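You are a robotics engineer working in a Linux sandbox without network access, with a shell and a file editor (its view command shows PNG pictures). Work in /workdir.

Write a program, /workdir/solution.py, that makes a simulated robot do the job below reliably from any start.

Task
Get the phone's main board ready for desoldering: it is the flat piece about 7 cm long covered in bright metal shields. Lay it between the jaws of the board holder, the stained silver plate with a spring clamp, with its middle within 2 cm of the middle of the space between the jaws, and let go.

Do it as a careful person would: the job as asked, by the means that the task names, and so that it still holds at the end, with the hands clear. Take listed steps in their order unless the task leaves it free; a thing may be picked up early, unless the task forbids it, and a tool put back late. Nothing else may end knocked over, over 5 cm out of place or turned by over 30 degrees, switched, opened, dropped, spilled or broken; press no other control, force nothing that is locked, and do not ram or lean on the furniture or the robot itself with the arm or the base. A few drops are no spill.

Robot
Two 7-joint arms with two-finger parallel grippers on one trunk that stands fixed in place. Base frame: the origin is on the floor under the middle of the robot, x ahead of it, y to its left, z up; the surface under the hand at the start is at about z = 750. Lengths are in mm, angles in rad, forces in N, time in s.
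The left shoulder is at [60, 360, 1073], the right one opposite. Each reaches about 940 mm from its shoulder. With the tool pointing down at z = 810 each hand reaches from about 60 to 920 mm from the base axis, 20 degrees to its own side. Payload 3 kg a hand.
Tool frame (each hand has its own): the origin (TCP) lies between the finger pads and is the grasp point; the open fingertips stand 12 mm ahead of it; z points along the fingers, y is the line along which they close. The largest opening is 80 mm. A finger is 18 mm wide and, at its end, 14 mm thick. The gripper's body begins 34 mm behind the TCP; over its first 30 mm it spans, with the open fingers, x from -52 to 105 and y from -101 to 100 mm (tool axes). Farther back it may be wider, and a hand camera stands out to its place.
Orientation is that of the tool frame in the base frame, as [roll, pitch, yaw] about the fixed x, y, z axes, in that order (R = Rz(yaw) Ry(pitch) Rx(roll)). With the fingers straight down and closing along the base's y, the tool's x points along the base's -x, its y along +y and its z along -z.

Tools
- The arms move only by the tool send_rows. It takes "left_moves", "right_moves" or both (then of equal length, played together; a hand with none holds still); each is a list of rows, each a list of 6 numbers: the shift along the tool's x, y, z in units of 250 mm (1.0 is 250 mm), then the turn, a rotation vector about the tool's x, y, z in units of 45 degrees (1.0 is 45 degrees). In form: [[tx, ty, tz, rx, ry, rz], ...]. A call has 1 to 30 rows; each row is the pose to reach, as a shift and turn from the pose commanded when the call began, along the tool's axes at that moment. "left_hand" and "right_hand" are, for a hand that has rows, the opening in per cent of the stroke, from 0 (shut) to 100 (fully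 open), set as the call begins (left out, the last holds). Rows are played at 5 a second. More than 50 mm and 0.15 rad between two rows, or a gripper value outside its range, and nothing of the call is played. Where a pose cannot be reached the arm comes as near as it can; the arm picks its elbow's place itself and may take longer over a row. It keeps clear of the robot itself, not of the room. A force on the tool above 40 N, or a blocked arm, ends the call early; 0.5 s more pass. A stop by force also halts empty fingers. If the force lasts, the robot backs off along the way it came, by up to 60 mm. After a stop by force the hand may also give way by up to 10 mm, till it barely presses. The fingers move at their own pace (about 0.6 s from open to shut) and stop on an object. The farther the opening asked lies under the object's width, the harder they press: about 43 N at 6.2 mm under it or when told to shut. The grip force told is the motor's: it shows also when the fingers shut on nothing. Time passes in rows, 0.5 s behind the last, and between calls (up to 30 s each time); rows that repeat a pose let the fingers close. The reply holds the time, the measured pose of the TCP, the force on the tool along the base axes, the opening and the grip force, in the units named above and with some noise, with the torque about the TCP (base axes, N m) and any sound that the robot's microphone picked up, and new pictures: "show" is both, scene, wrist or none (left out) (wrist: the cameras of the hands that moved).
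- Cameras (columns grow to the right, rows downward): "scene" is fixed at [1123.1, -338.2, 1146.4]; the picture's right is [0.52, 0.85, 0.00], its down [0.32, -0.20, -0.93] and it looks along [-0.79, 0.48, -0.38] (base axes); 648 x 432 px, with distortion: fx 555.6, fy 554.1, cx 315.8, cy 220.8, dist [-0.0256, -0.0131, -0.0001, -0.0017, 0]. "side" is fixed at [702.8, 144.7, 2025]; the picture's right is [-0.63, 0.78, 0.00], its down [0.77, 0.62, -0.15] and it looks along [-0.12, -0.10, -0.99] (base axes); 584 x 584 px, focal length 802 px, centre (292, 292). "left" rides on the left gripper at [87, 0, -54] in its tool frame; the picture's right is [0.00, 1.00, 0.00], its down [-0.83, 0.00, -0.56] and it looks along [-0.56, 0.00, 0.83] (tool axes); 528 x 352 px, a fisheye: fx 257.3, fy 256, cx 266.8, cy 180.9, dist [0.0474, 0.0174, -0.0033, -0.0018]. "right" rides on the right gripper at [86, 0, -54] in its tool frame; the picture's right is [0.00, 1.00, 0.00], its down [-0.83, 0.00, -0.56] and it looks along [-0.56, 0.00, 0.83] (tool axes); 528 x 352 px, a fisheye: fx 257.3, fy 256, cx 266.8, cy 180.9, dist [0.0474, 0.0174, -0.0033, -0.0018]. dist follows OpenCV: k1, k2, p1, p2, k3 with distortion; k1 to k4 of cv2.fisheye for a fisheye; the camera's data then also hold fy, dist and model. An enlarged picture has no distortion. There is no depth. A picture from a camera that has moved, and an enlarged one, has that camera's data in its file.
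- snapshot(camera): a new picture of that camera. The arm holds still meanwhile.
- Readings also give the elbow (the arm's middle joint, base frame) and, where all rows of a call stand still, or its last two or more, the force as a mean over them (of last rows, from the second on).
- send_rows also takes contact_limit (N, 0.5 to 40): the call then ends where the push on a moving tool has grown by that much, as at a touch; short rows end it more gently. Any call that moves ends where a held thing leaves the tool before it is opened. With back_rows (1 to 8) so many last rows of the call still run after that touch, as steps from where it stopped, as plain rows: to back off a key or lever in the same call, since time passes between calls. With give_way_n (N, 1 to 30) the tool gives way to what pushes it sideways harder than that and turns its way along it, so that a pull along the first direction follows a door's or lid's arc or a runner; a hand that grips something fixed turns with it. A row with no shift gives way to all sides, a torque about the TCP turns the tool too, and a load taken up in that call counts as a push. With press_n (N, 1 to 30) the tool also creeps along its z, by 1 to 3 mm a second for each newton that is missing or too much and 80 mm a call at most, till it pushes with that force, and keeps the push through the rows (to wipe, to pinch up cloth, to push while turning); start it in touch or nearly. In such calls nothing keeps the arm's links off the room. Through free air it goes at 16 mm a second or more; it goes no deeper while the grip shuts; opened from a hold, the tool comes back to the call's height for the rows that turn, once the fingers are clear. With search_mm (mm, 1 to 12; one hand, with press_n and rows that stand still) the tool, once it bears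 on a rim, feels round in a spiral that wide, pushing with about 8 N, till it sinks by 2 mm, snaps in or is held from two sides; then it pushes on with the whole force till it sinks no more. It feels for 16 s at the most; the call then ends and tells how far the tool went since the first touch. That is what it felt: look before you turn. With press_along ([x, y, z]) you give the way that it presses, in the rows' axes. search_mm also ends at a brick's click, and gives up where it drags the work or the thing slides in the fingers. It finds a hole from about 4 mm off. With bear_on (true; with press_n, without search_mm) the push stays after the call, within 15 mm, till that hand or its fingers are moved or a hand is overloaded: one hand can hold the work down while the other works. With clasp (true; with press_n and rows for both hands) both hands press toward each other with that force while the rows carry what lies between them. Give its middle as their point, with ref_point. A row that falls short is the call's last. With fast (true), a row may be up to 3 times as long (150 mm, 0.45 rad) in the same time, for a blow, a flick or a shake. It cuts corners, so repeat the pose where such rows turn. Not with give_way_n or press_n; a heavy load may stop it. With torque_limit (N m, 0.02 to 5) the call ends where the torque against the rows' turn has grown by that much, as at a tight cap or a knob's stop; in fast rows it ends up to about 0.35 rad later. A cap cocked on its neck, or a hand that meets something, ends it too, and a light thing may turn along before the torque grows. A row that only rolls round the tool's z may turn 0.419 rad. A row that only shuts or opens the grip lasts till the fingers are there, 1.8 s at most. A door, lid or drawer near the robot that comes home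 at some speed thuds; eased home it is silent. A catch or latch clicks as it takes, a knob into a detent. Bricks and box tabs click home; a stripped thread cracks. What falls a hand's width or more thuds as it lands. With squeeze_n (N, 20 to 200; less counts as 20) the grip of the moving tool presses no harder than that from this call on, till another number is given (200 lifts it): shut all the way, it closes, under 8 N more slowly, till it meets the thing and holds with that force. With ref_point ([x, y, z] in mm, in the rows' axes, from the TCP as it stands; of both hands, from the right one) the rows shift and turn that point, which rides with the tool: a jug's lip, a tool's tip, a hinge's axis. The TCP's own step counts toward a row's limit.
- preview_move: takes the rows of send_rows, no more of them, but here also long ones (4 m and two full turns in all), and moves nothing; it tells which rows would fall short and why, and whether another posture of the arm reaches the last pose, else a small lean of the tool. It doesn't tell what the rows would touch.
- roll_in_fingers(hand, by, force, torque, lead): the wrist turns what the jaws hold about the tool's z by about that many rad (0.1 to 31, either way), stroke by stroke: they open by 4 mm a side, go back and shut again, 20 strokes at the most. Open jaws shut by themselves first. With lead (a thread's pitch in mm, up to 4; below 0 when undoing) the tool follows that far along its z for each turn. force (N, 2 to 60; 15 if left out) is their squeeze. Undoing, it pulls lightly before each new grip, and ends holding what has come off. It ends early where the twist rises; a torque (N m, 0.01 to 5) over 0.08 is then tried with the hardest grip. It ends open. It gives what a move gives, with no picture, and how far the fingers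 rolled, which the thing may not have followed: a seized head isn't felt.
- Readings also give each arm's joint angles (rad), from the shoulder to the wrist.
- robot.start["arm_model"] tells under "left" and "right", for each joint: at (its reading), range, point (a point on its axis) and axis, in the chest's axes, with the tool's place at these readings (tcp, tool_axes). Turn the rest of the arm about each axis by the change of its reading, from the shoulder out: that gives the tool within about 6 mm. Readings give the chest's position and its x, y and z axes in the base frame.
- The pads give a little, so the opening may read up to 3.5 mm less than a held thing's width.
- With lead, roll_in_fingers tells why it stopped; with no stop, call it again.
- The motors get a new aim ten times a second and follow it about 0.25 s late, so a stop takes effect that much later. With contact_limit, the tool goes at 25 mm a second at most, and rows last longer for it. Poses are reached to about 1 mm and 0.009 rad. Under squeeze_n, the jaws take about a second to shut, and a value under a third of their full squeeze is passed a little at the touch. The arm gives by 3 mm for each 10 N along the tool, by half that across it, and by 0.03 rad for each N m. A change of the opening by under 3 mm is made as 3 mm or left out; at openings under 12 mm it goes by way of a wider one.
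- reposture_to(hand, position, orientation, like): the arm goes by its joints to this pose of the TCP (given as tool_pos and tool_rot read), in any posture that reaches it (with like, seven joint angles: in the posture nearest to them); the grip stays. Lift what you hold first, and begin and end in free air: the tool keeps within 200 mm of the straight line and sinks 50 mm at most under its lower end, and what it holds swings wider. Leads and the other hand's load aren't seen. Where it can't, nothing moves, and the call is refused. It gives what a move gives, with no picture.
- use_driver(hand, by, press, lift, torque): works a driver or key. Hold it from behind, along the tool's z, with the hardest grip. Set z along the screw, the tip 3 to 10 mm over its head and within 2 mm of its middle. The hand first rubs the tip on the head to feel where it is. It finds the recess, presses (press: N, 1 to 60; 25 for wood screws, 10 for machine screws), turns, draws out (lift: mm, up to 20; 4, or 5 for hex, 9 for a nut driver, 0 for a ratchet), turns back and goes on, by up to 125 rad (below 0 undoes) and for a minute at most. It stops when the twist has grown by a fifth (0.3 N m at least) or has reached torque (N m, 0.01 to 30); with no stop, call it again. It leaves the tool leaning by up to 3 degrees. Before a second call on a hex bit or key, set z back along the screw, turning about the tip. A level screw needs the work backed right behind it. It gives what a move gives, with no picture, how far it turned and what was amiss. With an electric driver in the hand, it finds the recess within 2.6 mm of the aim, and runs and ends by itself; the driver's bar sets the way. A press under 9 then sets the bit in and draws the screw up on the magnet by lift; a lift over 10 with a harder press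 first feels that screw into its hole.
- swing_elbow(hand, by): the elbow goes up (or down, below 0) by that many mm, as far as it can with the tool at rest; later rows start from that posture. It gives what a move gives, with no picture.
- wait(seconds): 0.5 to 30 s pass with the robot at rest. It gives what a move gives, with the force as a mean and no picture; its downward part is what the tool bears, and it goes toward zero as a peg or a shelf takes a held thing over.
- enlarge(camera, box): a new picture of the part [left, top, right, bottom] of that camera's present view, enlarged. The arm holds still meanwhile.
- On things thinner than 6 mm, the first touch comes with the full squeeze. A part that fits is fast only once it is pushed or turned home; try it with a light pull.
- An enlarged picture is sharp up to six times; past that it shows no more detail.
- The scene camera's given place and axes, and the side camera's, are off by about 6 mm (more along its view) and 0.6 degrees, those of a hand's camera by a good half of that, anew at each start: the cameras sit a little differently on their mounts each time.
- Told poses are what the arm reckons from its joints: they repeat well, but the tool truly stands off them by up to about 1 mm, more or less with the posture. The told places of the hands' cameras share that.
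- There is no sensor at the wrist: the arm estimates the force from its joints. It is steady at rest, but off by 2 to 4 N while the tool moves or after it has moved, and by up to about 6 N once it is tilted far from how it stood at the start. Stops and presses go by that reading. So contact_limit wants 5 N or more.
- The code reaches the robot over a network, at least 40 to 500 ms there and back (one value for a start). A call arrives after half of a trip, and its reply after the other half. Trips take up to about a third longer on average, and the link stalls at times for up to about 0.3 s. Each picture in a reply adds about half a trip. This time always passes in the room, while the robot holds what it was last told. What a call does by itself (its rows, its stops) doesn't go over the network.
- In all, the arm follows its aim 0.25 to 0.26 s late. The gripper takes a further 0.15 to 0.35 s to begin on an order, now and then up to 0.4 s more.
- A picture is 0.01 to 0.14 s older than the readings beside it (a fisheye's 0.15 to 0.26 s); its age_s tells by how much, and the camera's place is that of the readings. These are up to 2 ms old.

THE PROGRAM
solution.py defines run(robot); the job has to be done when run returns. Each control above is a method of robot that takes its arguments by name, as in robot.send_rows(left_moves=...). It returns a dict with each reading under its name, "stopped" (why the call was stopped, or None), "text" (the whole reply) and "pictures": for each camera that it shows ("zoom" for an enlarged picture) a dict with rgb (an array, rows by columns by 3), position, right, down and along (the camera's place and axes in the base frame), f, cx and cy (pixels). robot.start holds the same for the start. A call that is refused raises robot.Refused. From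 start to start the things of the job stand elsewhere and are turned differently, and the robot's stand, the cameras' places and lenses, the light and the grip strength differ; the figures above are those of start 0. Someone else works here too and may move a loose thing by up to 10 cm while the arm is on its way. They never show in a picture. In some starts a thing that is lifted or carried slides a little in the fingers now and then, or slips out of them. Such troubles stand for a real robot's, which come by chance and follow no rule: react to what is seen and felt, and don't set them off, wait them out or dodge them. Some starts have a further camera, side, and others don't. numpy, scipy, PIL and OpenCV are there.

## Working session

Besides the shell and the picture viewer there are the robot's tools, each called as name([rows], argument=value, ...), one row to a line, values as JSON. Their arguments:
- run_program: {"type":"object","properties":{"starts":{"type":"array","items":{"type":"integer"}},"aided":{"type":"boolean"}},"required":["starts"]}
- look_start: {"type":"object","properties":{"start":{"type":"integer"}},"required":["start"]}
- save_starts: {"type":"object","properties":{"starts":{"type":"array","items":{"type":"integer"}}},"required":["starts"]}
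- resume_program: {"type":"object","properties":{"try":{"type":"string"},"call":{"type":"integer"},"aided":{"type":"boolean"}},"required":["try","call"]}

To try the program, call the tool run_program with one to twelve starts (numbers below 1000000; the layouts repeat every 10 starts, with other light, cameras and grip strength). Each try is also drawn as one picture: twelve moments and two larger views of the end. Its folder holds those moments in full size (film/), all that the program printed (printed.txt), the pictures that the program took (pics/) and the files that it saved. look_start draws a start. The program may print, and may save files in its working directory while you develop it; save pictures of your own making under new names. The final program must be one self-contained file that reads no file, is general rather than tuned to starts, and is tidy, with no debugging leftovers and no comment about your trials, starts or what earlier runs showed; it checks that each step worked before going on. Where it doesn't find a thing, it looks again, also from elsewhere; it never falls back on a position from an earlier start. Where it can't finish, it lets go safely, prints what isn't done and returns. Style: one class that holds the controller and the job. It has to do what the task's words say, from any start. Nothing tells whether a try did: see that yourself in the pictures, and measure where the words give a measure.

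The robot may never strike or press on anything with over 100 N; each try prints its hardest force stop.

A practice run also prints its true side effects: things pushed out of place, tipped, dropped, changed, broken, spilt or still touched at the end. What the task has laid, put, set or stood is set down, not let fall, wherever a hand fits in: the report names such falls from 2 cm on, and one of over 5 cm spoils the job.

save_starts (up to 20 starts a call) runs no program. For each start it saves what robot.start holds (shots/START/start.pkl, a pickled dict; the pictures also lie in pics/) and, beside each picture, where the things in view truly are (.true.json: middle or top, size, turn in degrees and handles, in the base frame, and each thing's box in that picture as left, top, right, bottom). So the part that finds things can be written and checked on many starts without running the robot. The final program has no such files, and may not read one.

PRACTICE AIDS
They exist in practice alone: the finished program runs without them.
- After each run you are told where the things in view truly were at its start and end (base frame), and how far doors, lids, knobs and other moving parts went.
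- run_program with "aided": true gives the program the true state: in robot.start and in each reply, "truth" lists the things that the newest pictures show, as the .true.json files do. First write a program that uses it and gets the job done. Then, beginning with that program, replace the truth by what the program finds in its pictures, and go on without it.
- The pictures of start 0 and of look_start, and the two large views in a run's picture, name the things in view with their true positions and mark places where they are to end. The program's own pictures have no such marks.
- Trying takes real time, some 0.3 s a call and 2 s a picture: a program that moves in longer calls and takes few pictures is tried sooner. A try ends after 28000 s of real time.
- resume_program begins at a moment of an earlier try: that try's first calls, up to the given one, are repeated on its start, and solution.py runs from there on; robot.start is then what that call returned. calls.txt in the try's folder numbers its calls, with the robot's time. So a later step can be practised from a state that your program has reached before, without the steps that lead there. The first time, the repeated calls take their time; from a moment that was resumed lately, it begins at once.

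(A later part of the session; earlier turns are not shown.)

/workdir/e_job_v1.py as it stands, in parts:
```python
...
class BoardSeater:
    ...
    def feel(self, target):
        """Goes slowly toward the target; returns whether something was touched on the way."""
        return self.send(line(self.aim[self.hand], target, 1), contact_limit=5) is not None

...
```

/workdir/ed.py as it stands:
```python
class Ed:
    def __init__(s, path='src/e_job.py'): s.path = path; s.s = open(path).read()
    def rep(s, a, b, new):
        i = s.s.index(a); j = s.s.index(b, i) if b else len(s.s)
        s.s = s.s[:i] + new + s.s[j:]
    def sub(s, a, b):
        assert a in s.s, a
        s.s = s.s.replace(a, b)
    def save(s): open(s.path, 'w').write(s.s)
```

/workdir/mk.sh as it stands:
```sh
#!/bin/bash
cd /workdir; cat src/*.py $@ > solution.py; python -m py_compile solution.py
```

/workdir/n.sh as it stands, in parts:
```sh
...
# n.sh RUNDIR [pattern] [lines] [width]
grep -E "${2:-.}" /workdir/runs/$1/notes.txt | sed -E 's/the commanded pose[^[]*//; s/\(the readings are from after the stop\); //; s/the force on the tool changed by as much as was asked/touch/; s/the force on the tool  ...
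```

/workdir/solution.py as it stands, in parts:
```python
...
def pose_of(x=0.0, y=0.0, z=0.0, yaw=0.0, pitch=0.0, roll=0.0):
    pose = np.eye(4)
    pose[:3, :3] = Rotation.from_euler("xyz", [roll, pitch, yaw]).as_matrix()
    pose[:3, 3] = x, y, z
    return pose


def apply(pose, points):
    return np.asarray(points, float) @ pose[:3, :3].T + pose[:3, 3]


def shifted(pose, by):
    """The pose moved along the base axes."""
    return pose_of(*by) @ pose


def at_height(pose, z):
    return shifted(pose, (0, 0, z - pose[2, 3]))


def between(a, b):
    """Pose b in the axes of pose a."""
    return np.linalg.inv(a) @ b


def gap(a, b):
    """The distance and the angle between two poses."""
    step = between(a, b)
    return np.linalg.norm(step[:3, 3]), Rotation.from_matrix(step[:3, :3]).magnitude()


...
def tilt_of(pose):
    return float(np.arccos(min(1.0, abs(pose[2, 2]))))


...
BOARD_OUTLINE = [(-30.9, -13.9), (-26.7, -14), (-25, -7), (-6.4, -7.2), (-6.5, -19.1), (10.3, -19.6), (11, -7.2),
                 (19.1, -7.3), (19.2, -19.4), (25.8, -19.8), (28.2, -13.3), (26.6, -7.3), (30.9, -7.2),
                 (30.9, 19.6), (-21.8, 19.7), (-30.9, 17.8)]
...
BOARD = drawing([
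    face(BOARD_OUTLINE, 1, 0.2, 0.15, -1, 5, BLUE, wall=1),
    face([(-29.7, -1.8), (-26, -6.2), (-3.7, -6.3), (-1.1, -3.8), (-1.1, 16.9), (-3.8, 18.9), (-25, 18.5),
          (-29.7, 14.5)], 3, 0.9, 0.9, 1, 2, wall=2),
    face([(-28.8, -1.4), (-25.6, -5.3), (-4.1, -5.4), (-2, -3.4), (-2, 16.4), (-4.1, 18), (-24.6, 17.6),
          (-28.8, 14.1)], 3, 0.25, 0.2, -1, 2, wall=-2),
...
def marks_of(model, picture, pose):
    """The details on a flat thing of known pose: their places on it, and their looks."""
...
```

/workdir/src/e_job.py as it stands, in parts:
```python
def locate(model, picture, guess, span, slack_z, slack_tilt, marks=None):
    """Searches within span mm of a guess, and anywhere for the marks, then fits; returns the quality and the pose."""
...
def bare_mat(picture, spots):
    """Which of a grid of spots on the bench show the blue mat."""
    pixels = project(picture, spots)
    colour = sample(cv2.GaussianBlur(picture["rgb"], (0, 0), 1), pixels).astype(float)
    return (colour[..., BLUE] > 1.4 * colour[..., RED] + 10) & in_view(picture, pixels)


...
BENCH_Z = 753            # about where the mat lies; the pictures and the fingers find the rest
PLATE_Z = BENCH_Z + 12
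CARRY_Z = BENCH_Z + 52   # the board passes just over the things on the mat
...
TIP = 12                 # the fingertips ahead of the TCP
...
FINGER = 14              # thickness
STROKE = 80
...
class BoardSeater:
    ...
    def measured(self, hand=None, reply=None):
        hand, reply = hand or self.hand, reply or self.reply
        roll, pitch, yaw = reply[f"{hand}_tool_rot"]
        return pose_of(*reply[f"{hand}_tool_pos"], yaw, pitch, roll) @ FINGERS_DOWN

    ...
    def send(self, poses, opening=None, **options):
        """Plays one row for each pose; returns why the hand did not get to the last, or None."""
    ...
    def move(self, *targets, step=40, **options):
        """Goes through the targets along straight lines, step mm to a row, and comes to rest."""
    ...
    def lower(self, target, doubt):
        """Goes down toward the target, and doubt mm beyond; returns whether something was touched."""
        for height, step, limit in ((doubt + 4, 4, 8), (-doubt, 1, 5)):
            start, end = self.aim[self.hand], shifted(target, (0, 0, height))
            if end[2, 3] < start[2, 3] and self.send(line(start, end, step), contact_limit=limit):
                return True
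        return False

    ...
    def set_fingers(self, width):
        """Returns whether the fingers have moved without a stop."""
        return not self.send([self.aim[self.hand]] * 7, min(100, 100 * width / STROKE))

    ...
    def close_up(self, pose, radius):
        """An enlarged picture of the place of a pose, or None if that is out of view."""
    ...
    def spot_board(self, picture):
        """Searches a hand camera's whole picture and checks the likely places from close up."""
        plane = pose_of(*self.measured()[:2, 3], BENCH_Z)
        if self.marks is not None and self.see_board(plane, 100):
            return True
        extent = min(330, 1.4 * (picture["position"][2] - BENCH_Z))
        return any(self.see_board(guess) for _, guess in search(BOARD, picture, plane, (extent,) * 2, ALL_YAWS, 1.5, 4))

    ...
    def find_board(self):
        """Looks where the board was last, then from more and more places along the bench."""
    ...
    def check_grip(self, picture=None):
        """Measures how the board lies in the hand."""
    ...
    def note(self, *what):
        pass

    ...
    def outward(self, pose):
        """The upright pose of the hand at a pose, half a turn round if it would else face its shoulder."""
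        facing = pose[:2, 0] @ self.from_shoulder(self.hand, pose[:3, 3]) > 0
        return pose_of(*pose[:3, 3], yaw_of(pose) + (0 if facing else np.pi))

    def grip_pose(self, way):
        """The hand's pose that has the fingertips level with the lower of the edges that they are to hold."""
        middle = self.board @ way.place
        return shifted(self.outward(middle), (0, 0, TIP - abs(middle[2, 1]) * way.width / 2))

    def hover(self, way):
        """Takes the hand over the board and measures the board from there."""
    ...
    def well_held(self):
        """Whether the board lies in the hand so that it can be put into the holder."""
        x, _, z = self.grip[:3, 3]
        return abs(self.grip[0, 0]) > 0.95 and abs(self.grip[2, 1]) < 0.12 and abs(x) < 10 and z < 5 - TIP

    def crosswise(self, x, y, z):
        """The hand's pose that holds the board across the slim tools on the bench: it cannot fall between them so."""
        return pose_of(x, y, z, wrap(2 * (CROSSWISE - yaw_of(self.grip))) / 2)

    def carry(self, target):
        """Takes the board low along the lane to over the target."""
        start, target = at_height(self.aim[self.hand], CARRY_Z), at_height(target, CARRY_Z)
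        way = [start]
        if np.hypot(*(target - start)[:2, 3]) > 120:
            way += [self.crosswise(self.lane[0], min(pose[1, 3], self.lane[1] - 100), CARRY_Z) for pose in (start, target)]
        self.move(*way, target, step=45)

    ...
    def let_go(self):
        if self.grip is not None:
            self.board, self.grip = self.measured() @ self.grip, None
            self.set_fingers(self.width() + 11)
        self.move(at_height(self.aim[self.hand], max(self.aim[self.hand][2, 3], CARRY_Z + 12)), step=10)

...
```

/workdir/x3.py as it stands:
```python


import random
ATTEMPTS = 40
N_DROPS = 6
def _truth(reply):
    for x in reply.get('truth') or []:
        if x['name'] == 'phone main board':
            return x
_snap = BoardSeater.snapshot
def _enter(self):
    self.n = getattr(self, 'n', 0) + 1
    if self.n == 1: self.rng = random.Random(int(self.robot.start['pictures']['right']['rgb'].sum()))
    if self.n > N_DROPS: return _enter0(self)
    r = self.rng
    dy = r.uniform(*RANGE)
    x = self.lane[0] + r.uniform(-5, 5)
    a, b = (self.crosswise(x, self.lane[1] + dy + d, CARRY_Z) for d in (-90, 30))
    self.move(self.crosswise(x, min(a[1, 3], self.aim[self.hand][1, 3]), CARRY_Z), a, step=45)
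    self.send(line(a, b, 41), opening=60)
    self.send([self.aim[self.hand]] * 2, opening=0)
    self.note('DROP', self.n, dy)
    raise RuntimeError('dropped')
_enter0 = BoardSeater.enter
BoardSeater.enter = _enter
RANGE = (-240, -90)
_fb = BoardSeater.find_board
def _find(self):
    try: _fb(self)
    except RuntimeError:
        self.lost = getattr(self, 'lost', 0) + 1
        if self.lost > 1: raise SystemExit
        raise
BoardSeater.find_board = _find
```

```bash
cd /workdir && grep -E "^33.0 l STOP" runs/020_start9/notes.txt | sed -E 's/the commanded pose[^[]*//' | cut -c1-300; echo; grep -h -E "STOP.*as was asked" runs/017_*/notes.txt runs/020_*/notes.txt | sed -E 's/.*stop\); //; s/^[^[]*\[/[/' | awk '{print $3, $7,$8,$9,$10}' | sed -E 's/\[|\]//g' | awk '$1<769{printf "%s:%s,%s,%s  ", $1,$2,$3,$4} END{print ""}' | cut -c1-2500; sed -n 1,30p runs/020_start9/calls.txt | cut -c1-150
```

```text
33.0 l STOP stopped in row 19 (left hand): the force on the tool changed by as much as was asked; [587.9 -172.0 765.7 y0.5 p0.0 r-0.0] [3.0, -1.9, 0.6] 58.80 None 

765.5:-0.9,,0.3,,0.0  765.1:0.2,,-1.0,,2.8  765.2:0.4,,-1.4,,2.2  765.1:1.0,,-1.0,,0.6  768.8:2.2,,-0.9,,4.3  767.5:-0.4,,0.2,,2.6  768.0:0.7,,0.1,,3.0  766.6:2.5,,-0.5,,1.7  766.5:0.4,,-1.1,,2.4  766.6:0.4,,0.7,,0.4  764.9:-1.5,,0.3,,-0.3  765.0:-1.5,,0.1,,-0.5  765.3:-0.8,,-1.5,,-1.0  765.5:-0.3,,-0.7,,-0.2  765.3:1.4,,1.5,,-0.1  765.6:-0.5,,-0.1,,-1.4  766.0:-1.7,,-0.4,,0.6  765.3:1.6,,0.0,,-0.9  764.4:-0.6,,0.9,,-0.7  765.1:-0.4,,-0.4,,1.4  765.2:-0.7,,0.0,,0.8  765.1:1.9,,-0.1,,1.8  768.8:-0.6,,0.6,,1.1  768.6:-0.7,,0.4,,1.1  765.4:1.0,,-0.5,,-0.6  765.1:-2.0,,-0.2,,0.3  767.8:-1.3,,0.1,,0.7  767.3:0.1,,-2.3,,0.8  767.1:-1.6,,-1.8,,0.8  768.1:-0.2,,-0.4,,1.4  765.2:-1.4,,0.4,,-0.4  765.2:0.0,,-1.6,,-0.6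  765.2:-0.4,,0.6,,-0.1  765.1:-0.9,,1.1,,0.0  765.4:0.1,,-0.9,,-0.1  765.4:0.1,,-1.1,,-0.2  767.5:-0.6,,-0.7,,0.1  765.2:-1.8,,-1.4,,0.5  765.2:-2.1,,-1.2,,-0.3  765.2:0.8,,-1.7,,1.8  765.3:-0.5,,-0.1,,2.9  768.1:0.1,,0.5,,1.6  765.9:1.1,,0.1,,2.0  765.7:3.0,,-1.9,,0.6  765.6:0.6,,-0.5,,0.4  766.9:-1.2,,-2.5,,3.5  768.3:-0.2,,-1.4,,3.0  768.9:0.9,,-3.1,,1.4  766.6:4.0,,-0.2,,0.5  765.8:1.2,,-1.8,,1.5  768.5:2.7,,-2.4,,2.1  767.5:0.8,,-1.3,,1.6  765.6:1.8,,-1.7,,2.9  
1 1.9 s send_rows
2 4.2 s send_rows
3 4.5 s snapshot
4 5.4 s enlarge
5 7.9 s send_rows
6 10.6 s send_rows
7 10.9 s snapshot
8 12.4 s enlarge
9 14.6 s send_rows
10 17.5 s send_rows
11 19.8 s send_rows
12 24.2 s send_rows
13 24.4 s enlarge
14 26.8 s send_rows
15 28.5 s send_rows
16 33.0 s send_rows
17 34.1 s send_rows
18 35.5 s send_rows
19 38.2 s send_rows
20 40.4 s send_rows
21 43.2 s send_rows
22 45.5 s send_rows
23 45.8 s enlarge
24 48.1 s send_rows
25 48.4 s enlarge
26 50.6 s send_rows
27 52.3 s send_rows
28 56.9 s send_rows
29 58.0 s send_rows
30 59.4 s send_rows
```

```bash
cd /workdir && grep -h -E " width .* t0 \[753" runs/01[5-9]_*/notes.txt runs/020_*/notes.txt | awk '{printf "%s%.0f@%s ", $2,$4,$7}' | cut -c1-2000; echo; grep -n "relie\|0\.2)" e_job_v1.py | head
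```

```text
r24@766.1 r61@765.7 r25@766.7 l0@767.7 r38@765.1 r0@769.4 r58@765.9 r25@766.3 r38@765.3 r0@768.3 r58@766.6 r0@767.9 r0@767.9 r0@768.1 r24@766.3 l0@768.3 l0@768.2 l25@766.8 
```

```bash
cd /workdir && grep -H -E " width " runs/01[5-9]_*/notes.txt runs/020_*/notes.txt | awk '$7<769.6{sub(/\/notes.txt:/," ",$1); sub(/runs\//,"",$1); sub(/_start/,"/",$1); printf "%s %s%.0f@%s(%s,%s) | ", $1,$2,$4,$7,$5,$6}' | sed 's/\[//g' | cut -c1-3500
```

```text
015/3 33.7 r38@765.2(585.5,-220.1) | 015/3 67.8 r39@769.4(546.4,-104.7) | 015/3 100.3 r24@766.1(552.5,-205.1) | 015/3 137.6 r25@767.4(532.4,-128.2) | 015/3 172.7 r38@765.7(523.7,-99.6) | 015/3 259.3 r0@768.8(532.6,39.2) | 015/3 377.9 r0@768.7(529.6,37.4) | 015/7 33.4 r61@765.7(613.5,-261.7) | 015/7 67.7 r38@765.5(591.2,-208.2) | 015/7 145.8 r0@768.9(534.0,42.1) | 015/7 816.6 r59@766.5(521.9,42.6) | 015/7 851.6 r38@765.4(592.2,-209.4) | 015/7 931.0 r25@766.7(588.1,-199.1) | 015/7 964.7 r25@769.3(520.6,-76.0) | 015/7 996.5 r38@765.4(592.7,-197.6) | 015/7 1150.4 r38@765.6(572.6,-199.1) | 015/7 1254.0 r38@765.2(591.5,-199.1) | 015/7 1366.2 r38@767.4(493.8,-84.7) | 015/7 1398.2 r38@765.4(606.9,-203.7) | 017/11 29.6 r38@765.5(595.9,-280.1) | 017/12 30.0 r38@765.3(611.7,-195.5) | 017/12 74.0 l38@765.1(562.5,-155.4) | 017/12 328.0 l0@767.7(525.3,65.9) | 017/12 400.3 l0@769.2(511.2,54.8) | 017/12 469.4 l58@767.3(509.1,54.6) | 017/12 529.6 l58@767.7(508.5,56.4) | 017/13 26.8 r38@765.1(586.3,-214.5) | 017/13 48.7 r38@765.0(586.4,-217.3) | 017/15 41.2 r38@765.5(597.2,-204.4) | 017/15 68.9 r38@765.5(597.1,-201.8) | 017/16 48.0 r0@769.4(563.6,-202.7) | 017/16 73.4 r58@765.9(559.1,-197.7) | 017/16 108.1 r25@766.3(558.6,-203.7) | 017/18 27.0 r38@765.3(621.2,-244.9) | 017/19 40.1 l38@764.5(585.3,-170.1) | 017/21 52.5 r38@765.2(501.3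,-250.1) | 019/0 32.3 r38@765.3(612.7,-194.7) | 019/0 79.1 l38@765.5(577.5,-151.1) | 019/0 129.8 l61@769.4(547.3,73.8) | 019/0 165.3 l38@765.6(577.1,-151.1) | 019/3 31.9 r38@764.9(585.5,-219.8) | 019/3 106.3 r61@768.8(537.1,112.6) | 019/3 144.2 r38@765.4(566.0,-210.0) | 019/4 32.9 r38@765.5(656.3,-217.6) | 019/4 130.6 r61@766.3(537.9,38.7) | 019/4 160.6 r38@765.4(577.6,-207.0) | 019/4 200.9 r61@769.0(531.6,7.9) | 019/4 237.4 r61@768.1(529.7,8.9) | 019/4 273.9 r61@768.0(527.9,10.7) | 019/4 311.0 r61@768.2(526.5,10.4) | 019/4 348.4 r61@768.4(524.3,10.0) | 019/4 393.0 r61@767.5(525.9,9.4) | 019/4 489.3 r0@768.3(523.0,20.7) | 019/4 535.5 r58@766.6(516.2,16.8) | 019/4 565.4 r38@765.6(577.9,-206.8) | 019/4 587.9 r38@765.6(539.9,-208.2) | 019/4 610.7 r38@767.4(542.6,-123.2) | 019/7 30.0 r38@765.4(616.2,-267.7) | 019/7 148.2 r38@765.3(586.5,-200.7) | 020/3 33.1 r38@765.4(585.4,-220.2) | 020/3 120.3 r38@768.6(537.3,60.8) | 020/3 309.2 r38@765.4(546.2,43.6) | 020/3 554.6 r38@765.1(549.8,28.8) | 020/3 741.2 r0@767.9(548.0,16.3) | 020/3 765.0 r0@767.9(545.7,15.3) | 020/3 816.7 r61@765.3(548.4,16.8) | 020/3 855.0 r0@768.1(563.3,-207.5) | 020/3 879.0 r24@766.3(559.2,-214.2) | 020/3 918.3 r16@765.4(531.2,-13.8) | 020/3 979.4 r61@767.5(541.8,-1.5) | 020/3 1013.0 r16@765.2(539.5,-5.4) | 020/7 31.0 r38@765.3(615.8,-267.5) | 020/7 518.3 r38@765.4(512.1,-53.6) | 020/7 595.2 r39@766.8(535.5,-50.8) | 020/7 653.0 r38@768.7(546.3,-39.0) | 020/7 710.6 r39@767.6(545.3,-24.2) | 020/7 868.3 r38@766.2(547.7,62.3) | 020/9 38.2 l0@768.3(588.2,-172.1) | 020/9 61.9 l38@765.8(589.8,-179.5) | 020/9 212.4 l0@768.7(552.9,100.6) | 020/9 283.5 l25@767.2(551.2,100.1) | 020/9 316.0 l38@766.0(534.2,99.0) | 020/9 521.6 l0@768.2(508.5,-7.0) | 020/9 543.8 l25@766.8(503.2,-8.8) | 020/9 681.5 l38@765.8(524.8,3.5) | 
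```

```bash
cd /workdir && cp src/e_job.py e_job_v2.py && cat > /tmp/e1.py <<'E'
from ed import Ed
e = Ed()
e.rep('# Ways to take the board', "# Each hand's way", '''# Ways to take the board: the place between the fingers in the board's axes, the board's width there,
# the room left beside each edge, whether that room has to be made first, and what speaks against it.
Way = namedtuple("Way", "place width room cleared drawback")
ACROSS, BY_ENDS = (pose_of(2.5), 39), (pose_of(0, 6, yaw=np.pi / 2), 62)
WAYS = [Way(*ACROSS, 10, False, 0), Way(*ACROSS, 5, False, 0.05),
        Way(pose_of(20), 39, 4, False, 0.3), Way(pose_of(-24, 2.5), 34, 4, False, 0.4),
        Way(*BY_ENDS, 5, False, 0.25), *(Way(pose_of(0, y, yaw=np.pi / 2), 62, 4, False, 0.3) for y in (-4, 16)),
        Way(*ACROSS, 4, True, 1.1), Way(*BY_ENDS, 4, True, 1.2)]

''')
e.sub("self.sight_error = {}    # how much too high each hand's camera sees things, known from its first grip on",
      "self.sight_error = {}    # how far off each hand's camera sees things, in the hand's axes, as found by touch")
e.sub("self.tried = []          # the ways to take the board that were tried where it lies",
      "self.tried = []          # the ways that were tried since the board was last lifted, with its pose then")
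e.rep('    def width(self):', '    def set_fingers', '''    def feel(self, target, doubt):
        """Like lower, but makes sure of the touch, and leaves the fingertips just resting there."""
        for _ in range(3):
            if not self.lower(target, doubt):
                return False
            touch = self.measured()[2, 3]
            self.send([shifted(self.aim[self.hand], (0, 0, -2))] * 3)
            self.move(at_height(self.aim[self.hand], self.measured()[2, 3] + 0.1))
            if self.measured()[2, 3] > touch - 1.2:
                break
        return True

    def width(self):
        return self.reply[f"{self.hand}_grip_width"]

''')
e.sub('''        return dict(picture, position=picture["position"] - (0, 0, self.sight_error.get(self.hand, 0)))''',
'''        error = self.measured()[:3, :3] @ self.sight_error.get(self.hand, np.zeros(3))
        return dict(picture, position=picture["position"] - error)''')
e.sub('''            if self.spot_board(picture):
                self.tried = []
''', '''            if self.spot_board(picture):
''')
e.rep('    def check_grip(self', '    def check_both', '''    def see_grip(self, picture=None):
        """Whether the board is seen in the hand; how it lies there is kept."""
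        guess = self.measured() @ self.grip
        quality, pose = locate(BOARD, picture or self.close_up(guess, 48), guess, 10, 2, 0.1, self.marks)
        self.note("grip", quality, between(self.measured(), pose))
        seen = quality > 0.4 and self.width() > 20 and gap(guess, pose)[0] < 15
        if seen:
            self.board, self.grip = pose, between(self.measured(), pose)
        return seen

''')
e.sub('''        self.check_grip(picture)
''', '''        if not self.see_grip(picture):
            raise RuntimeError("the board is not seen in the hand")
''')
e.rep('    def hindrance(self', '    def well_held', '''    def highest_hold(self, way):
        """The height of the hand up to which its fingertips still catch the board's edges."""
        return self.grip_pose(way)[2, 3] + 5 * abs((self.board @ way.place)[2, 0]) + 2.5

    def hindrance(self, way):
        """How much speaks against a way: things under the fingers, a slope between them, earlier misses."""
        middle = self.board @ way.place
        across = way.width / 2 + way.room + np.linspace(-1, FINGER + 1, 9)
        spots = apply(self.outward(middle), np.dstack(np.meshgrid(np.linspace(-10, 10, 9), np.r_[-across, across], 0)))
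        spots[..., 2] = np.maximum(spots[..., 2], BENCH_Z + 6)
        covered = 1 - bare_mat(self.picture, spots).reshape(2, -1).mean(1).min()
        if way.cleared:
            cost = 0.2 * covered + 2 * tilt_of(self.board)
        else:
            among_things = np.clip((TOOL_Z + TIP - self.highest_hold(way)) / 10, 0.2, 1)
            cost = among_things * np.interp(covered, (0, 0.25, 1), (0, 0.8, 1)) + 5 * max(0, abs(middle[2, 1]) - 0.1)
        return way.drawback + cost + sum(1 if np.less(gap(pose, self.board), (6, 0.1)).all() else 0.3
                                         for tried, pose in self.tried if np.allclose(tried.place, way.place)
                                         and tried.cleared >= way.cleared)

    def choose_way(self):
        x, y, z = between(self.holder, self.board)[:3, 3]
        on_holder = -45 < x < 80 and abs(y) < 42 and z > -4
        way = min((way for way in WAYS if not (way.cleared and on_holder)), key=self.hindrance)
        self.note("costs", np.array([self.hindrance(way) * 10 for way in WAYS]).astype(int), self.board)
        self.note("way", [w is way for w in WAYS].index(True))
        self.tried.append((way, self.board))
        return way

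    def touch_board(self, way):
        """Sets the shut fingers on top of the board; returns how much lower that lies than it seemed to."""
        top = shifted(self.outward(self.board @ way.place), (0, 0, TIP + THICKNESS))
        self.move(shifted(top, (0, 0, 30)), opening=0, step=10)
        if not self.feel(top, 12):
            raise RuntimeError("the board is not felt where it was seen")
        return top[2, 3] - self.measured()[2, 3]

    def clear_beside(self, way):
        """With shut fingers, draws the board down from what it leans on, or eases aside what lies against it."""
        self.touch_board(way)
        middle = self.board @ way.place
        if tilt_of(middle) > 0.17:
            downhill = middle[2, :2] @ middle[:3, :2].T / -np.sin(tilt_of(middle))
            steps = [(0, 0, -3) + length * downhill for length in (0, 22)]
        else:
            steps = [(0, 0, 1) + side * (way.width / 2 + way.room + 4) * middle[:3, 1] for side in (0, 1, -1, 0)]
        self.move(*(shifted(self.aim[self.hand], step) for step in steps), step=3, contact_limit=20)
        self.hover(way)

    def pick(self):
        """Sets the fingertips beside the board, as low as they go, and closes them on its edges."""
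        self.hover(WAYS[0])
        if self.hand not in self.sight_error:
            self.sight_error[self.hand] = np.array([0, 0, self.touch_board(WAYS[0])])
            self.note("sight", self.sight_error[self.hand])
            self.holder = at_height(self.holder, PLATE_Z)
            self.hover(WAYS[0])
        if self.marks is None:
            self.marks = marks_of(BOARD, self.picture, self.board)
        way = self.choose_way()
        if way.cleared:
            self.clear_beside(way)
        target = self.grip_pose(way)
        self.move(shifted(target, (0, 0, 35)), opening=100 * (way.width + 2 * way.room) / STROKE, step=10)
        self.feel(target, 3)
        if self.measured()[2, 3] > self.highest_hold(way):
            raise RuntimeError("a finger has come down on something")
        self.taken, self.grip = self.measured(), between(self.measured(), self.board)
        if not self.set_fingers(0):
            self.set_fingers(0)
        self.note("width", self.width(), self.measured())
        as_expected = abs(self.width() + 0.7 - way.width) < 2
        if not (20 < self.width() < way.width + 3 and (self.see_grip() or as_expected)):
            raise RuntimeError("the fingers have not closed on the board's edges")
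        if as_expected and way.place is ACROSS[0] and self.well_held():
            self.sight_error[self.hand][1] += self.grip[1, 3]
            self.grip[1, 3] = 0

    def overhang(self):
        """How far the held board hangs under the fingertips."""
        return max(0, -TIP - apply(self.grip, [(x, y, 0) for x, y in BOARD_OUTLINE])[:, 2].min())

    def lift(self):
        """Returns whether the board is seen to be well held."""
        self.move(at_height(self.aim[self.hand], CARRY_Z + self.overhang()), step=10)
        if self.width() < 20:
            raise RuntimeError("the board has not come along")
        self.tried = []
        return self.see_grip() and self.well_held()

''')
e.rep('    def carry(self', '    def let_go', '''    def carry(self, target):
        """Takes the board low along the lane to over the target."""
        z = CARRY_Z + self.overhang()
        start, target = at_height(self.aim[self.hand], z), at_height(target, z)
        way = [start]
        if np.hypot(*(target - start)[:2, 3]) > 120:
            way += [self.crosswise(self.lane[0], min(pose[1, 3], self.lane[1] - 100), z) for pose in (start, target)]
        self.move(*way, target, step=45)

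    def set_down(self):
        """Lays the board on the clear spot of the mat."""
        target = self.crosswise(*self.rest + (0, 0, TIP + self.overhang()))
        self.carry(target)
        self.lower(target, 6)
        self.let_go()

''')
e.sub('''            self.lift()
            if self.hand != placer or not self.well_held():
''', '''            if not self.lift() or self.hand != placer:
''')
e.sub("CARRY_Z = BENCH_Z + 52 ", "TOOL_Z = BENCH_Z + 17    # the tops of the slim tools on the mat\nCARRY_Z = BENCH_Z + 52 ")
e.sub("LEDGE = 7.8 ", "THICKNESS = 3            # of the board with its shields\nLEDGE = 7.8 ")
e.save()
E
PYTHONPATH=. python /tmp/e1.py && sed -i 's/self.note(.FAIL., step.__name__, str(e)\[:60\]); print(step.__name__, e); return False/self.note("FAIL", step.__name__, str(e)[:60]); return False/' dev.py && sed -i 's/N_DROPS = 6/N_DROPS = 3/' x3.py && ./mk.sh dev.py x3.py && grep -n "check_grip" solution.py; grep -n FAIL dev.py
```

```text
41:        self.note("FAIL", step.__name__, str(e)[:60]); return False
```

```bash
cd /workdir && cat > /tmp/e2.py <<'E'
from ed import Ed
e = Ed()
e.sub('''        top = shifted(self.outward(self.board @ way.place), (0, 0, TIP + THICKNESS))
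''', '''        middle = self.board @ way.place
        top = shifted(self.outward(middle), (0, 0, TIP + THICKNESS + np.abs(middle[2, :2]) @ (9, FINGER)))
''')
e.sub('''            self.sight_error[self.hand] = np.array([0, 0, self.touch_board(WAYS[0])])
            self.note("sight", self.sight_error[self.hand])
            self.holder = at_height(self.holder, PLATE_Z)
            self.hover(WAYS[0])
''', '''            error = self.touch_board(WAYS[0])
            self.hover(WAYS[0])
            self.note("sight", error)
            self.sight_error[self.hand], self.holder = np.array([0, 0, error]), at_height(self.holder, PLATE_Z)
            self.find_board()
''')
e.save()
E
PYTHONPATH=. python /tmp/e2.py && ./mk.sh dev.py x3.py
```

```text
(no output)
```

run_program(starts=[7,3,9,5], aided=true)

```text
start 7: the program ran to its end; ended at 792 s after 415 calls; force stops 1, the hardest at 40 N; side effects: none; picture: runs/021_start7/film.png
truly, at the start (base frame, mm): phone main board middle [617.0, -266.0, 754.0], turned -90.0 degrees; holder jaws top [543.0, 215.0, 772.0], turned -64.0 degrees; ring light thumbscrew middle [538.0, 357.0, 971.0], turned to -0.0 degrees (shut 0.0, open 360.0); zoom knob middle [522.0, 377.0, 997.0], turned to 0.0 degrees (shut 0.0, open 270.0); focus knob middle [661.0, 324.0, 965.0], turned to -0.2 degrees (shut -300.0, open 300.0); microscope head middle [562.0, 400.0, 1048.0], slid to -0.0 (shut -20.0, open 20.0); toothbrush middle [525.0, 67.0, 758.0], turned 129.0 degrees; holder jaw middle [569.0, 228.0, 771.0], slid to -3.0 (shut -3.0, open 8.0); board holder middle [560.0, 223.0, 769.0], turned -64.0 degrees; alcohol bottle cap middle [697.0, 12.0, 868.0], turned -138.0 degrees; soldering iron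 middle [471.0, 255.0, 764.0], turned 180.0 degrees; crumpled tissue middle [600.0, 90.0, 760.0]; copper wick end middle [550.0, 256.0, 765.0], turned to 0.0 degrees (shut -60.0, open 60.0); used wick piece middle [551.0, 36.0, 753.0], turned -90.0 degrees; copper wick middle middle [540.0, 269.0, 764.0], turned to 0.2 degrees (shut -60.0, open 60.0); copper wick root middle [528.0, 281.0, 763.0], turned to 2.2 degrees (shut -60.0, open 60.0)
truly, at the end (base frame, mm): phone main board middle [545.0, 211.0, 773.0], turned -64.0 degrees; holder jaws top [543.0, 215.0, 772.0], turned -64.0 degrees; toothbrush middle [506.0, 77.0, 760.0], turned 134.0 degrees; grey screwdriver middle [525.0, -5.0, 761.0], turned 115.0 degrees; used wick piece middle [551.0, 36.0, 753.0], turned -89.0 degrees; flux syringe cap middle [528.0, -40.0, 762.0], turned 117.0 degrees; flux syringe middle [561.0, -23.0, 762.0], turned 117.0 degrees; crumpled tissue middle [602.0, 95.0, 760.0]; steel spatula middle [609.0, 58.0, 755.0], turned 128.0 degrees; earpiece speaker middle [554.0, -52.0, 754.0], turned -89.0 degrees; zoom knob middle [522.0, 377.0, 997.0], turned to 0.0 degrees (shut 0.0, open 270.0); soldering iron middle [471.0, 255.0, 764.0], turned 180.0 degrees; charging board middle [627.0, 14.0, 754.0], turned -90.0 degrees; stencil case middle [509.0, -113.0, 754.0], turned -66.0 degrees; board holder middle [560.0, 223.0, 769.0], turned -64.0 degrees; plastic pry pick middle [545.0, -100.0, 753.0], turned -90.0 degrees
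truly, parts that move: ring light thumbscrew turns from 0 (shut) to 360 (open) degrees: -0 at the start, -0 to -0 on the way, -0 at the end; zoom knob turns from 0 (shut) to 270 (open) degrees: 0 at the start, 0 to 0 on the way, 0 at the end; focus knob turns from -300 (shut) to 300 (open) degrees: -0.2 at the start, -0.2 to -0.2 on the way, -0.2 at the end; microscope head slides from -20 (shut) to 20 (open) mm: -0 at the start, -0 to -0 on the way, -0 at the end; holder jaw slides from -3 (shut) to 8 (open) mm: -3 at the start, -3 to 1.8 on the way, -0 at the end; copper wick end turns from -60 (shut) to 60 (open) degrees: 0 at the start, 0 to 0 on the way, 0 at the end; copper wick middle turns from -60 (shut) to 60 (open) degrees: 0.2 at the start, 0.2 to 0.2 on the way, 0.2 at the end; copper wick root turns from -60 (shut) to 60 (open) degrees: 2.2 at the start, 2.2 to 2.2 on the way, 2.2 at the end
The board is clamped between the jaws of the holder.

start 3: the program ran to its end; ended at 713 s after 341 calls; force stops 1, the hardest at 40 N; side effects: none; picture: runs/021_start3/film.png
truly, at the start (base frame, mm): phone main board middle [584.0, -218.0, 754.0], turned -90.0 degrees; holder jaws top [543.0, 215.0, 772.0], turned -64.0 degrees; focus knob middle [661.0, 324.0, 965.0], turned to -0.2 degrees (shut -300.0, open 300.0); ring light thumbscrew middle [538.0, 357.0, 971.0], turned to -0.0 degrees (shut 0.0, open 360.0); zoom knob middle [522.0, 377.0, 997.0], turned to 0.0 degrees (shut 0.0, open 270.0); microscope head middle [562.0, 400.0, 1048.0], slid to -0.0 (shut -20.0, open 20.0); ring light switch middle [630.0, 438.0, 1023.0], turned to 44.0 degrees (shut 0.0, open 44.0); holder jaw middle [569.0, 228.0, 771.0], slid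 to -3.0 (shut -3.0, open 8.0); board holder middle [560.0, 223.0, 769.0], turned -64.0 degrees; glue tube cap middle [666.0, 226.0, 776.0], turned 174.0 degrees; black screwdriver middle [644.0, 234.0, 768.0], turned -174.0 degrees; copper wick end middle [550.0, 256.0, 765.0], turned to 0.0 degrees (shut -60.0, open 60.0); copper wick middle middle [540.0, 269.0, 764.0], turned to 0.2 degrees (shut -60.0, open 60.0); copper wick root middle [528.0, 281.0, 763.0], turned to 2.2 degrees (shut -60.0, open 60.0); alcohol bottle cap middle [697.0, 12.0, 868.0], turned -138.0 degrees; solder paste jar middle [566.0, 320.0, 775.0], turned 10.0 degrees
truly, at the end (base frame, mm): phone main board middle [545.0, 212.0, 773.0], turned -64.0 degrees; holder jaws top [543.0, 215.0, 772.0], turned -64.0 degrees; toothbrush middle [526.0, 67.0, 758.0], turned 129.0 degrees; grey screwdriver middle [527.0, -16.0, 761.0], turned 106.0 degrees; used wick piece middle [554.0, 38.0, 753.0], turned -100.0 degrees; flux syringe cap middle [533.0, -42.0, 762.0], turned 114.0 degrees; flux syringe middle [567.0, -27.0, 762.0], turned 114.0 degrees; crumpled tissue middle [599.0, 92.0, 760.0]; steel spatula middle [608.0, 57.0, 755.0], turned 129.0 degrees; earpiece speaker middle [554.0, -52.0, 754.0], turned -89.0 degrees; stencil case middle [512.0, -100.0, 754.0], turned -90.0 degrees; zoom knob middle [522.0, 377.0, 997.0], turned to 0.0 degrees (shut 0.0, open 270.0); soldering iron middle [471.0, 255.0, 764.0], turned 180.0 degrees; charging board middle [627.0, 14.0, 754.0], turned -90.0 degrees; board holder middle [560.0, 223.0, 769.0], turned -64.0 degrees; plastic pry pick middle [545.0, -100.0, 753.0], turned -90.0 degrees
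truly, parts that move: focus knob turns from -300 (shut) to 300 (open) degrees: -0.2 at the start, -0.2 to -0.2 on the way, -0.2 at the end; ring light thumbscrew turns from 0 (shut) to 360 (open) degrees: -0 at the start, -0 to -0 on the way, -0 at the end; zoom knob turns from 0 (shut) to 270 (open) degrees: 0 at the start, 0 to 0 on the way, 0 at the end; microscope head slides from -20 (shut) to 20 (open) mm: -0 at the start, -0 to -0 on the way, -0 at the end; ring light switch turns from 0 (shut) to 44 (open) degrees: 44 at the start, 44 to 44 on the way, 44 at the end; holder jaw slides from -3 (shut) to 8 (open) mm: -3 at the start, -3 to 2.2 on the way, -0 at the end; copper wick end turns from -60 (shut) to 60 (open) degrees: 0 at the start, 0 to 0 on the way, 0 at the end; copper wick middle turns from -60 (shut) to 60 (open) degrees: 0.2 at the start, 0.2 to 0.2 on the way, 0.2 at the end
The board is clamped between the jaws of the holder.

start 9: the program ran to its end; ended at 879 s after 586 calls; force stops 0; side effects: used wick tipped; used wick was pushed out of place; picture: runs/021_start9/film.png
truly, at the start (base frame, mm): phone main board middle [587.0, -168.0, 754.0], turned -90.0 degrees; holder jaws top [543.0, 265.0, 772.0], turned -64.0 degrees; ring light thumbscrew middle [538.0, 407.0, 971.0], turned to -0.0 degrees (shut 0.0, open 360.0); zoom knob middle [522.0, 427.0, 997.0], turned to 0.0 degrees (shut 0.0, open 270.0); microscope head middle [562.0, 450.0, 1048.0], slid to -0.0 (shut -20.0, open 20.0); focus knob middle [661.0, 374.0, 965.0], turned to -0.2 degrees (shut -300.0, open 300.0); soldering iron middle [471.0, 305.0, 764.0], turned 180.0 degrees; solder wick spool middle [511.0, 355.0, 764.0], turned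 -90.0 degrees; copper wick end middle [550.0, 306.0, 765.0], turned to 0.0 degrees (shut -60.0, open 60.0); holder jaw middle [569.0, 278.0, 771.0], slid to -3.0 (shut -3.0, open 8.0); board holder middle [560.0, 273.0, 769.0], turned -64.0 degrees; solder paste jar middle [566.0, 370.0, 775.0], turned 10.0 degrees; grey chip middle [596.0, 408.0, 761.0], turned -94.0 degrees; green chip middle [608.0, 394.0, 761.0], turned -94.0 degrees; paste jar lid middle [635.0, 369.0, 764.0], turned -90.0 degrees; black screwdriver middle [644.0, 284.0, 768.0], turned -174.0 degrees
truly, at the end (base frame, mm): phone main board middle [541.0, 272.0, 773.0], turned 115.0 degrees; holder jaws top [544.0, 266.0, 772.0], turned -65.0 degrees; grey screwdriver middle [527.0, 42.0, 761.0], turned 125.0 degrees; flux syringe cap middle [526.0, 14.0, 762.0], turned 109.0 degrees; used wick piece middle [513.0, 1.0, 753.0], turned 46.0 degrees; toothbrush middle [525.0, 131.0, 758.0], turned 126.0 degrees; flux syringe middle [562.0, 27.0, 762.0], turned 109.0 degrees; earpiece speaker middle [554.0, -2.0, 754.0], turned -89.0 degrees; stencil case middle [512.0, -50.0, 754.0], turned -90.0 degrees; plastic pry pick middle [545.0, -50.0, 753.0], turned -90.0 degrees; steel spatula middle [612.0, 107.0, 756.0], turned 128.0 degrees; crumpled tissue middle [607.0, 150.0, 759.0]; charging board middle [627.0, 64.0, 754.0], turned -90.0 degrees; flex cable middle [633.0, 39.0, 755.0], turned -90.0 degrees; alcohol bottle cap middle [697.0, 62.0, 868.0], turned -138.0 degrees; phone battery middle [617.0, -30.0, 760.0], turned -91.0 degrees
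truly, parts that move: ring light thumbscrew turns from 0 (shut) to 360 (open) degrees: -0 at the start, -0 to -0 on the way, -0 at the end; zoom knob turns from 0 (shut) to 270 (open) degrees: 0 at the start, 0 to 0 on the way, 0 at the end; microscope head slides from -20 (shut) to 20 (open) mm: -0 at the start, -0 to -0 on the way, -0 at the end; focus knob turns from -300 (shut) to 300 (open) degrees: -0.2 at the start, -0.2 to -0.2 on the way, -0.2 at the end; copper wick end turns from -60 (shut) to 60 (open) degrees: 0 at the start, 0 to 0 on the way, 0 at the end; holder jaw slides from -3 (shut) to 8 (open) mm: -3 at the start, -3 to 2.9 on the way, -0 at the end; plate temperature dial turns from 0 (shut) to 270 (open) degrees: 0 at the start, 0 to 0 on the way, 0 at the end; copper wick root turns from -60 (shut) to 60 (open) degrees: 2.2 at the start, 2.2 to 2.5 on the way, 2.5 at the end
Not done: the board is not clamped between the jaws of the holder.

start 5: the program ran to its end; ended at 396 s after 213 calls; force stops 0; side effects: none; picture: runs/021_start5/film.png
truly, at the start (base frame, mm): phone main board middle [543.0, -255.0, 754.0], turned -90.0 degrees; holder jaws top [493.0, 215.0, 772.0], turned -64.0 degrees; ring light thumbscrew middle [488.0, 357.0, 971.0], turned to -0.0 degrees (shut 0.0, open 360.0); zoom knob middle [472.0, 377.0, 997.0], turned to 0.0 degrees (shut 0.0, open 270.0); focus knob middle [611.0, 324.0, 965.0], turned to -0.2 degrees (shut -300.0, open 300.0); soldering iron middle [421.0, 255.0, 764.0], turned 180.0 degrees; holder jaw middle [519.0, 228.0, 771.0], slid to -3.0 (shut -3.0, open 8.0); board holder middle [510.0, 223.0, 769.0], turned -64.0 degrees; copper wick end middle [500.0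, 256.0, 765.0], turned to 0.0 degrees (shut -60.0, open 60.0); copper wick middle middle [490.0, 269.0, 764.0], turned to 0.2 degrees (shut -60.0, open 60.0); copper wick root middle [478.0, 281.0, 763.0], turned to 2.2 degrees (shut -60.0, open 60.0); microscope head middle [512.0, 400.0, 1048.0], slid to -0.0 (shut -20.0, open 20.0); solder wick spool middle [461.0, 305.0, 764.0], turned -90.0 degrees; solder paste jar middle [516.0, 320.0, 775.0], turned 10.0 degrees; plastic pry pick middle [495.0, -100.0, 753.0], turned -90.0 degrees; stencil case middle [462.0, -100.0, 754.0], turned -90.0 degrees
truly, at the end (base frame, mm): phone main board middle [491.0, 222.0, 773.0], turned 116.0 degrees; holder jaws top [494.0, 216.0, 772.0], turned -64.0 degrees; toothbrush middle [475.0, 68.0, 759.0], turned 129.0 degrees; used wick piece middle [501.0, 36.0, 753.0], turned -90.0 degrees; grey screwdriver middle [479.0, -7.0, 761.0], turned 125.0 degrees; flux syringe middle [514.0, -22.0, 762.0], turned 117.0 degrees; flux syringe cap middle [480.0, -39.0, 762.0], turned 117.0 degrees; crumpled tissue middle [548.0, 91.0, 760.0]; zoom knob middle [472.0, 377.0, 997.0], turned to 0.0 degrees (shut 0.0, open 270.0); steel spatula middle [558.0, 57.0, 755.0], turned 128.0 degrees; ring light thumbscrew middle [488.0, 357.0, 971.0], turned to -0.0 degrees (shut 0.0, open 360.0); alcohol bottle cap middle [647.0, 12.0, 868.0], turned -138.0 degrees; earpiece speaker middle [502.0, -53.0, 754.0], turned -88.0 degrees; charging board middle [577.0, 14.0, 754.0], turned -90.0 degrees; green film scrap middle [587.0, 44.0, 753.0], turned -90.0 degrees; flex cable middle [583.0, -11.0, 755.0], turned -90.0 degrees
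truly, parts that move: ring light thumbscrew turns from 0 (shut) to 360 (open) degrees: -0 at the start, -0 to -0 on the way, -0 at the end; zoom knob turns from 0 (shut) to 270 (open) degrees: 0 at the start, 0 to 0 on the way, 0 at the end; focus knob turns from -300 (shut) to 300 (open) degrees: -0.2 at the start, -0.2 to -0.2 on the way, -0.2 at the end; holder jaw slides from -3 (shut) to 8 (open) mm: -3 at the start, -3 to 2.8 on the way, -0 at the end; copper wick end turns from -60 (shut) to 60 (open) degrees: 0 at the start, 0 to 0 on the way, 0 at the end; copper wick middle turns from -60 (shut) to 60 (open) degrees: 0.2 at the start, 0.2 to 0.2 on the way, 0.2 at the end; copper wick root turns from -60 (shut) to 60 (open) degrees: 2.2 at the start, 2.2 to 2.2 on the way, 2.2 at the end; microscope head slides from -20 (shut) to 20 (open) mm: -0 at the start, -0 to -0 on the way, -0 at the end
The board is clamped between the jaws of the holder.
```

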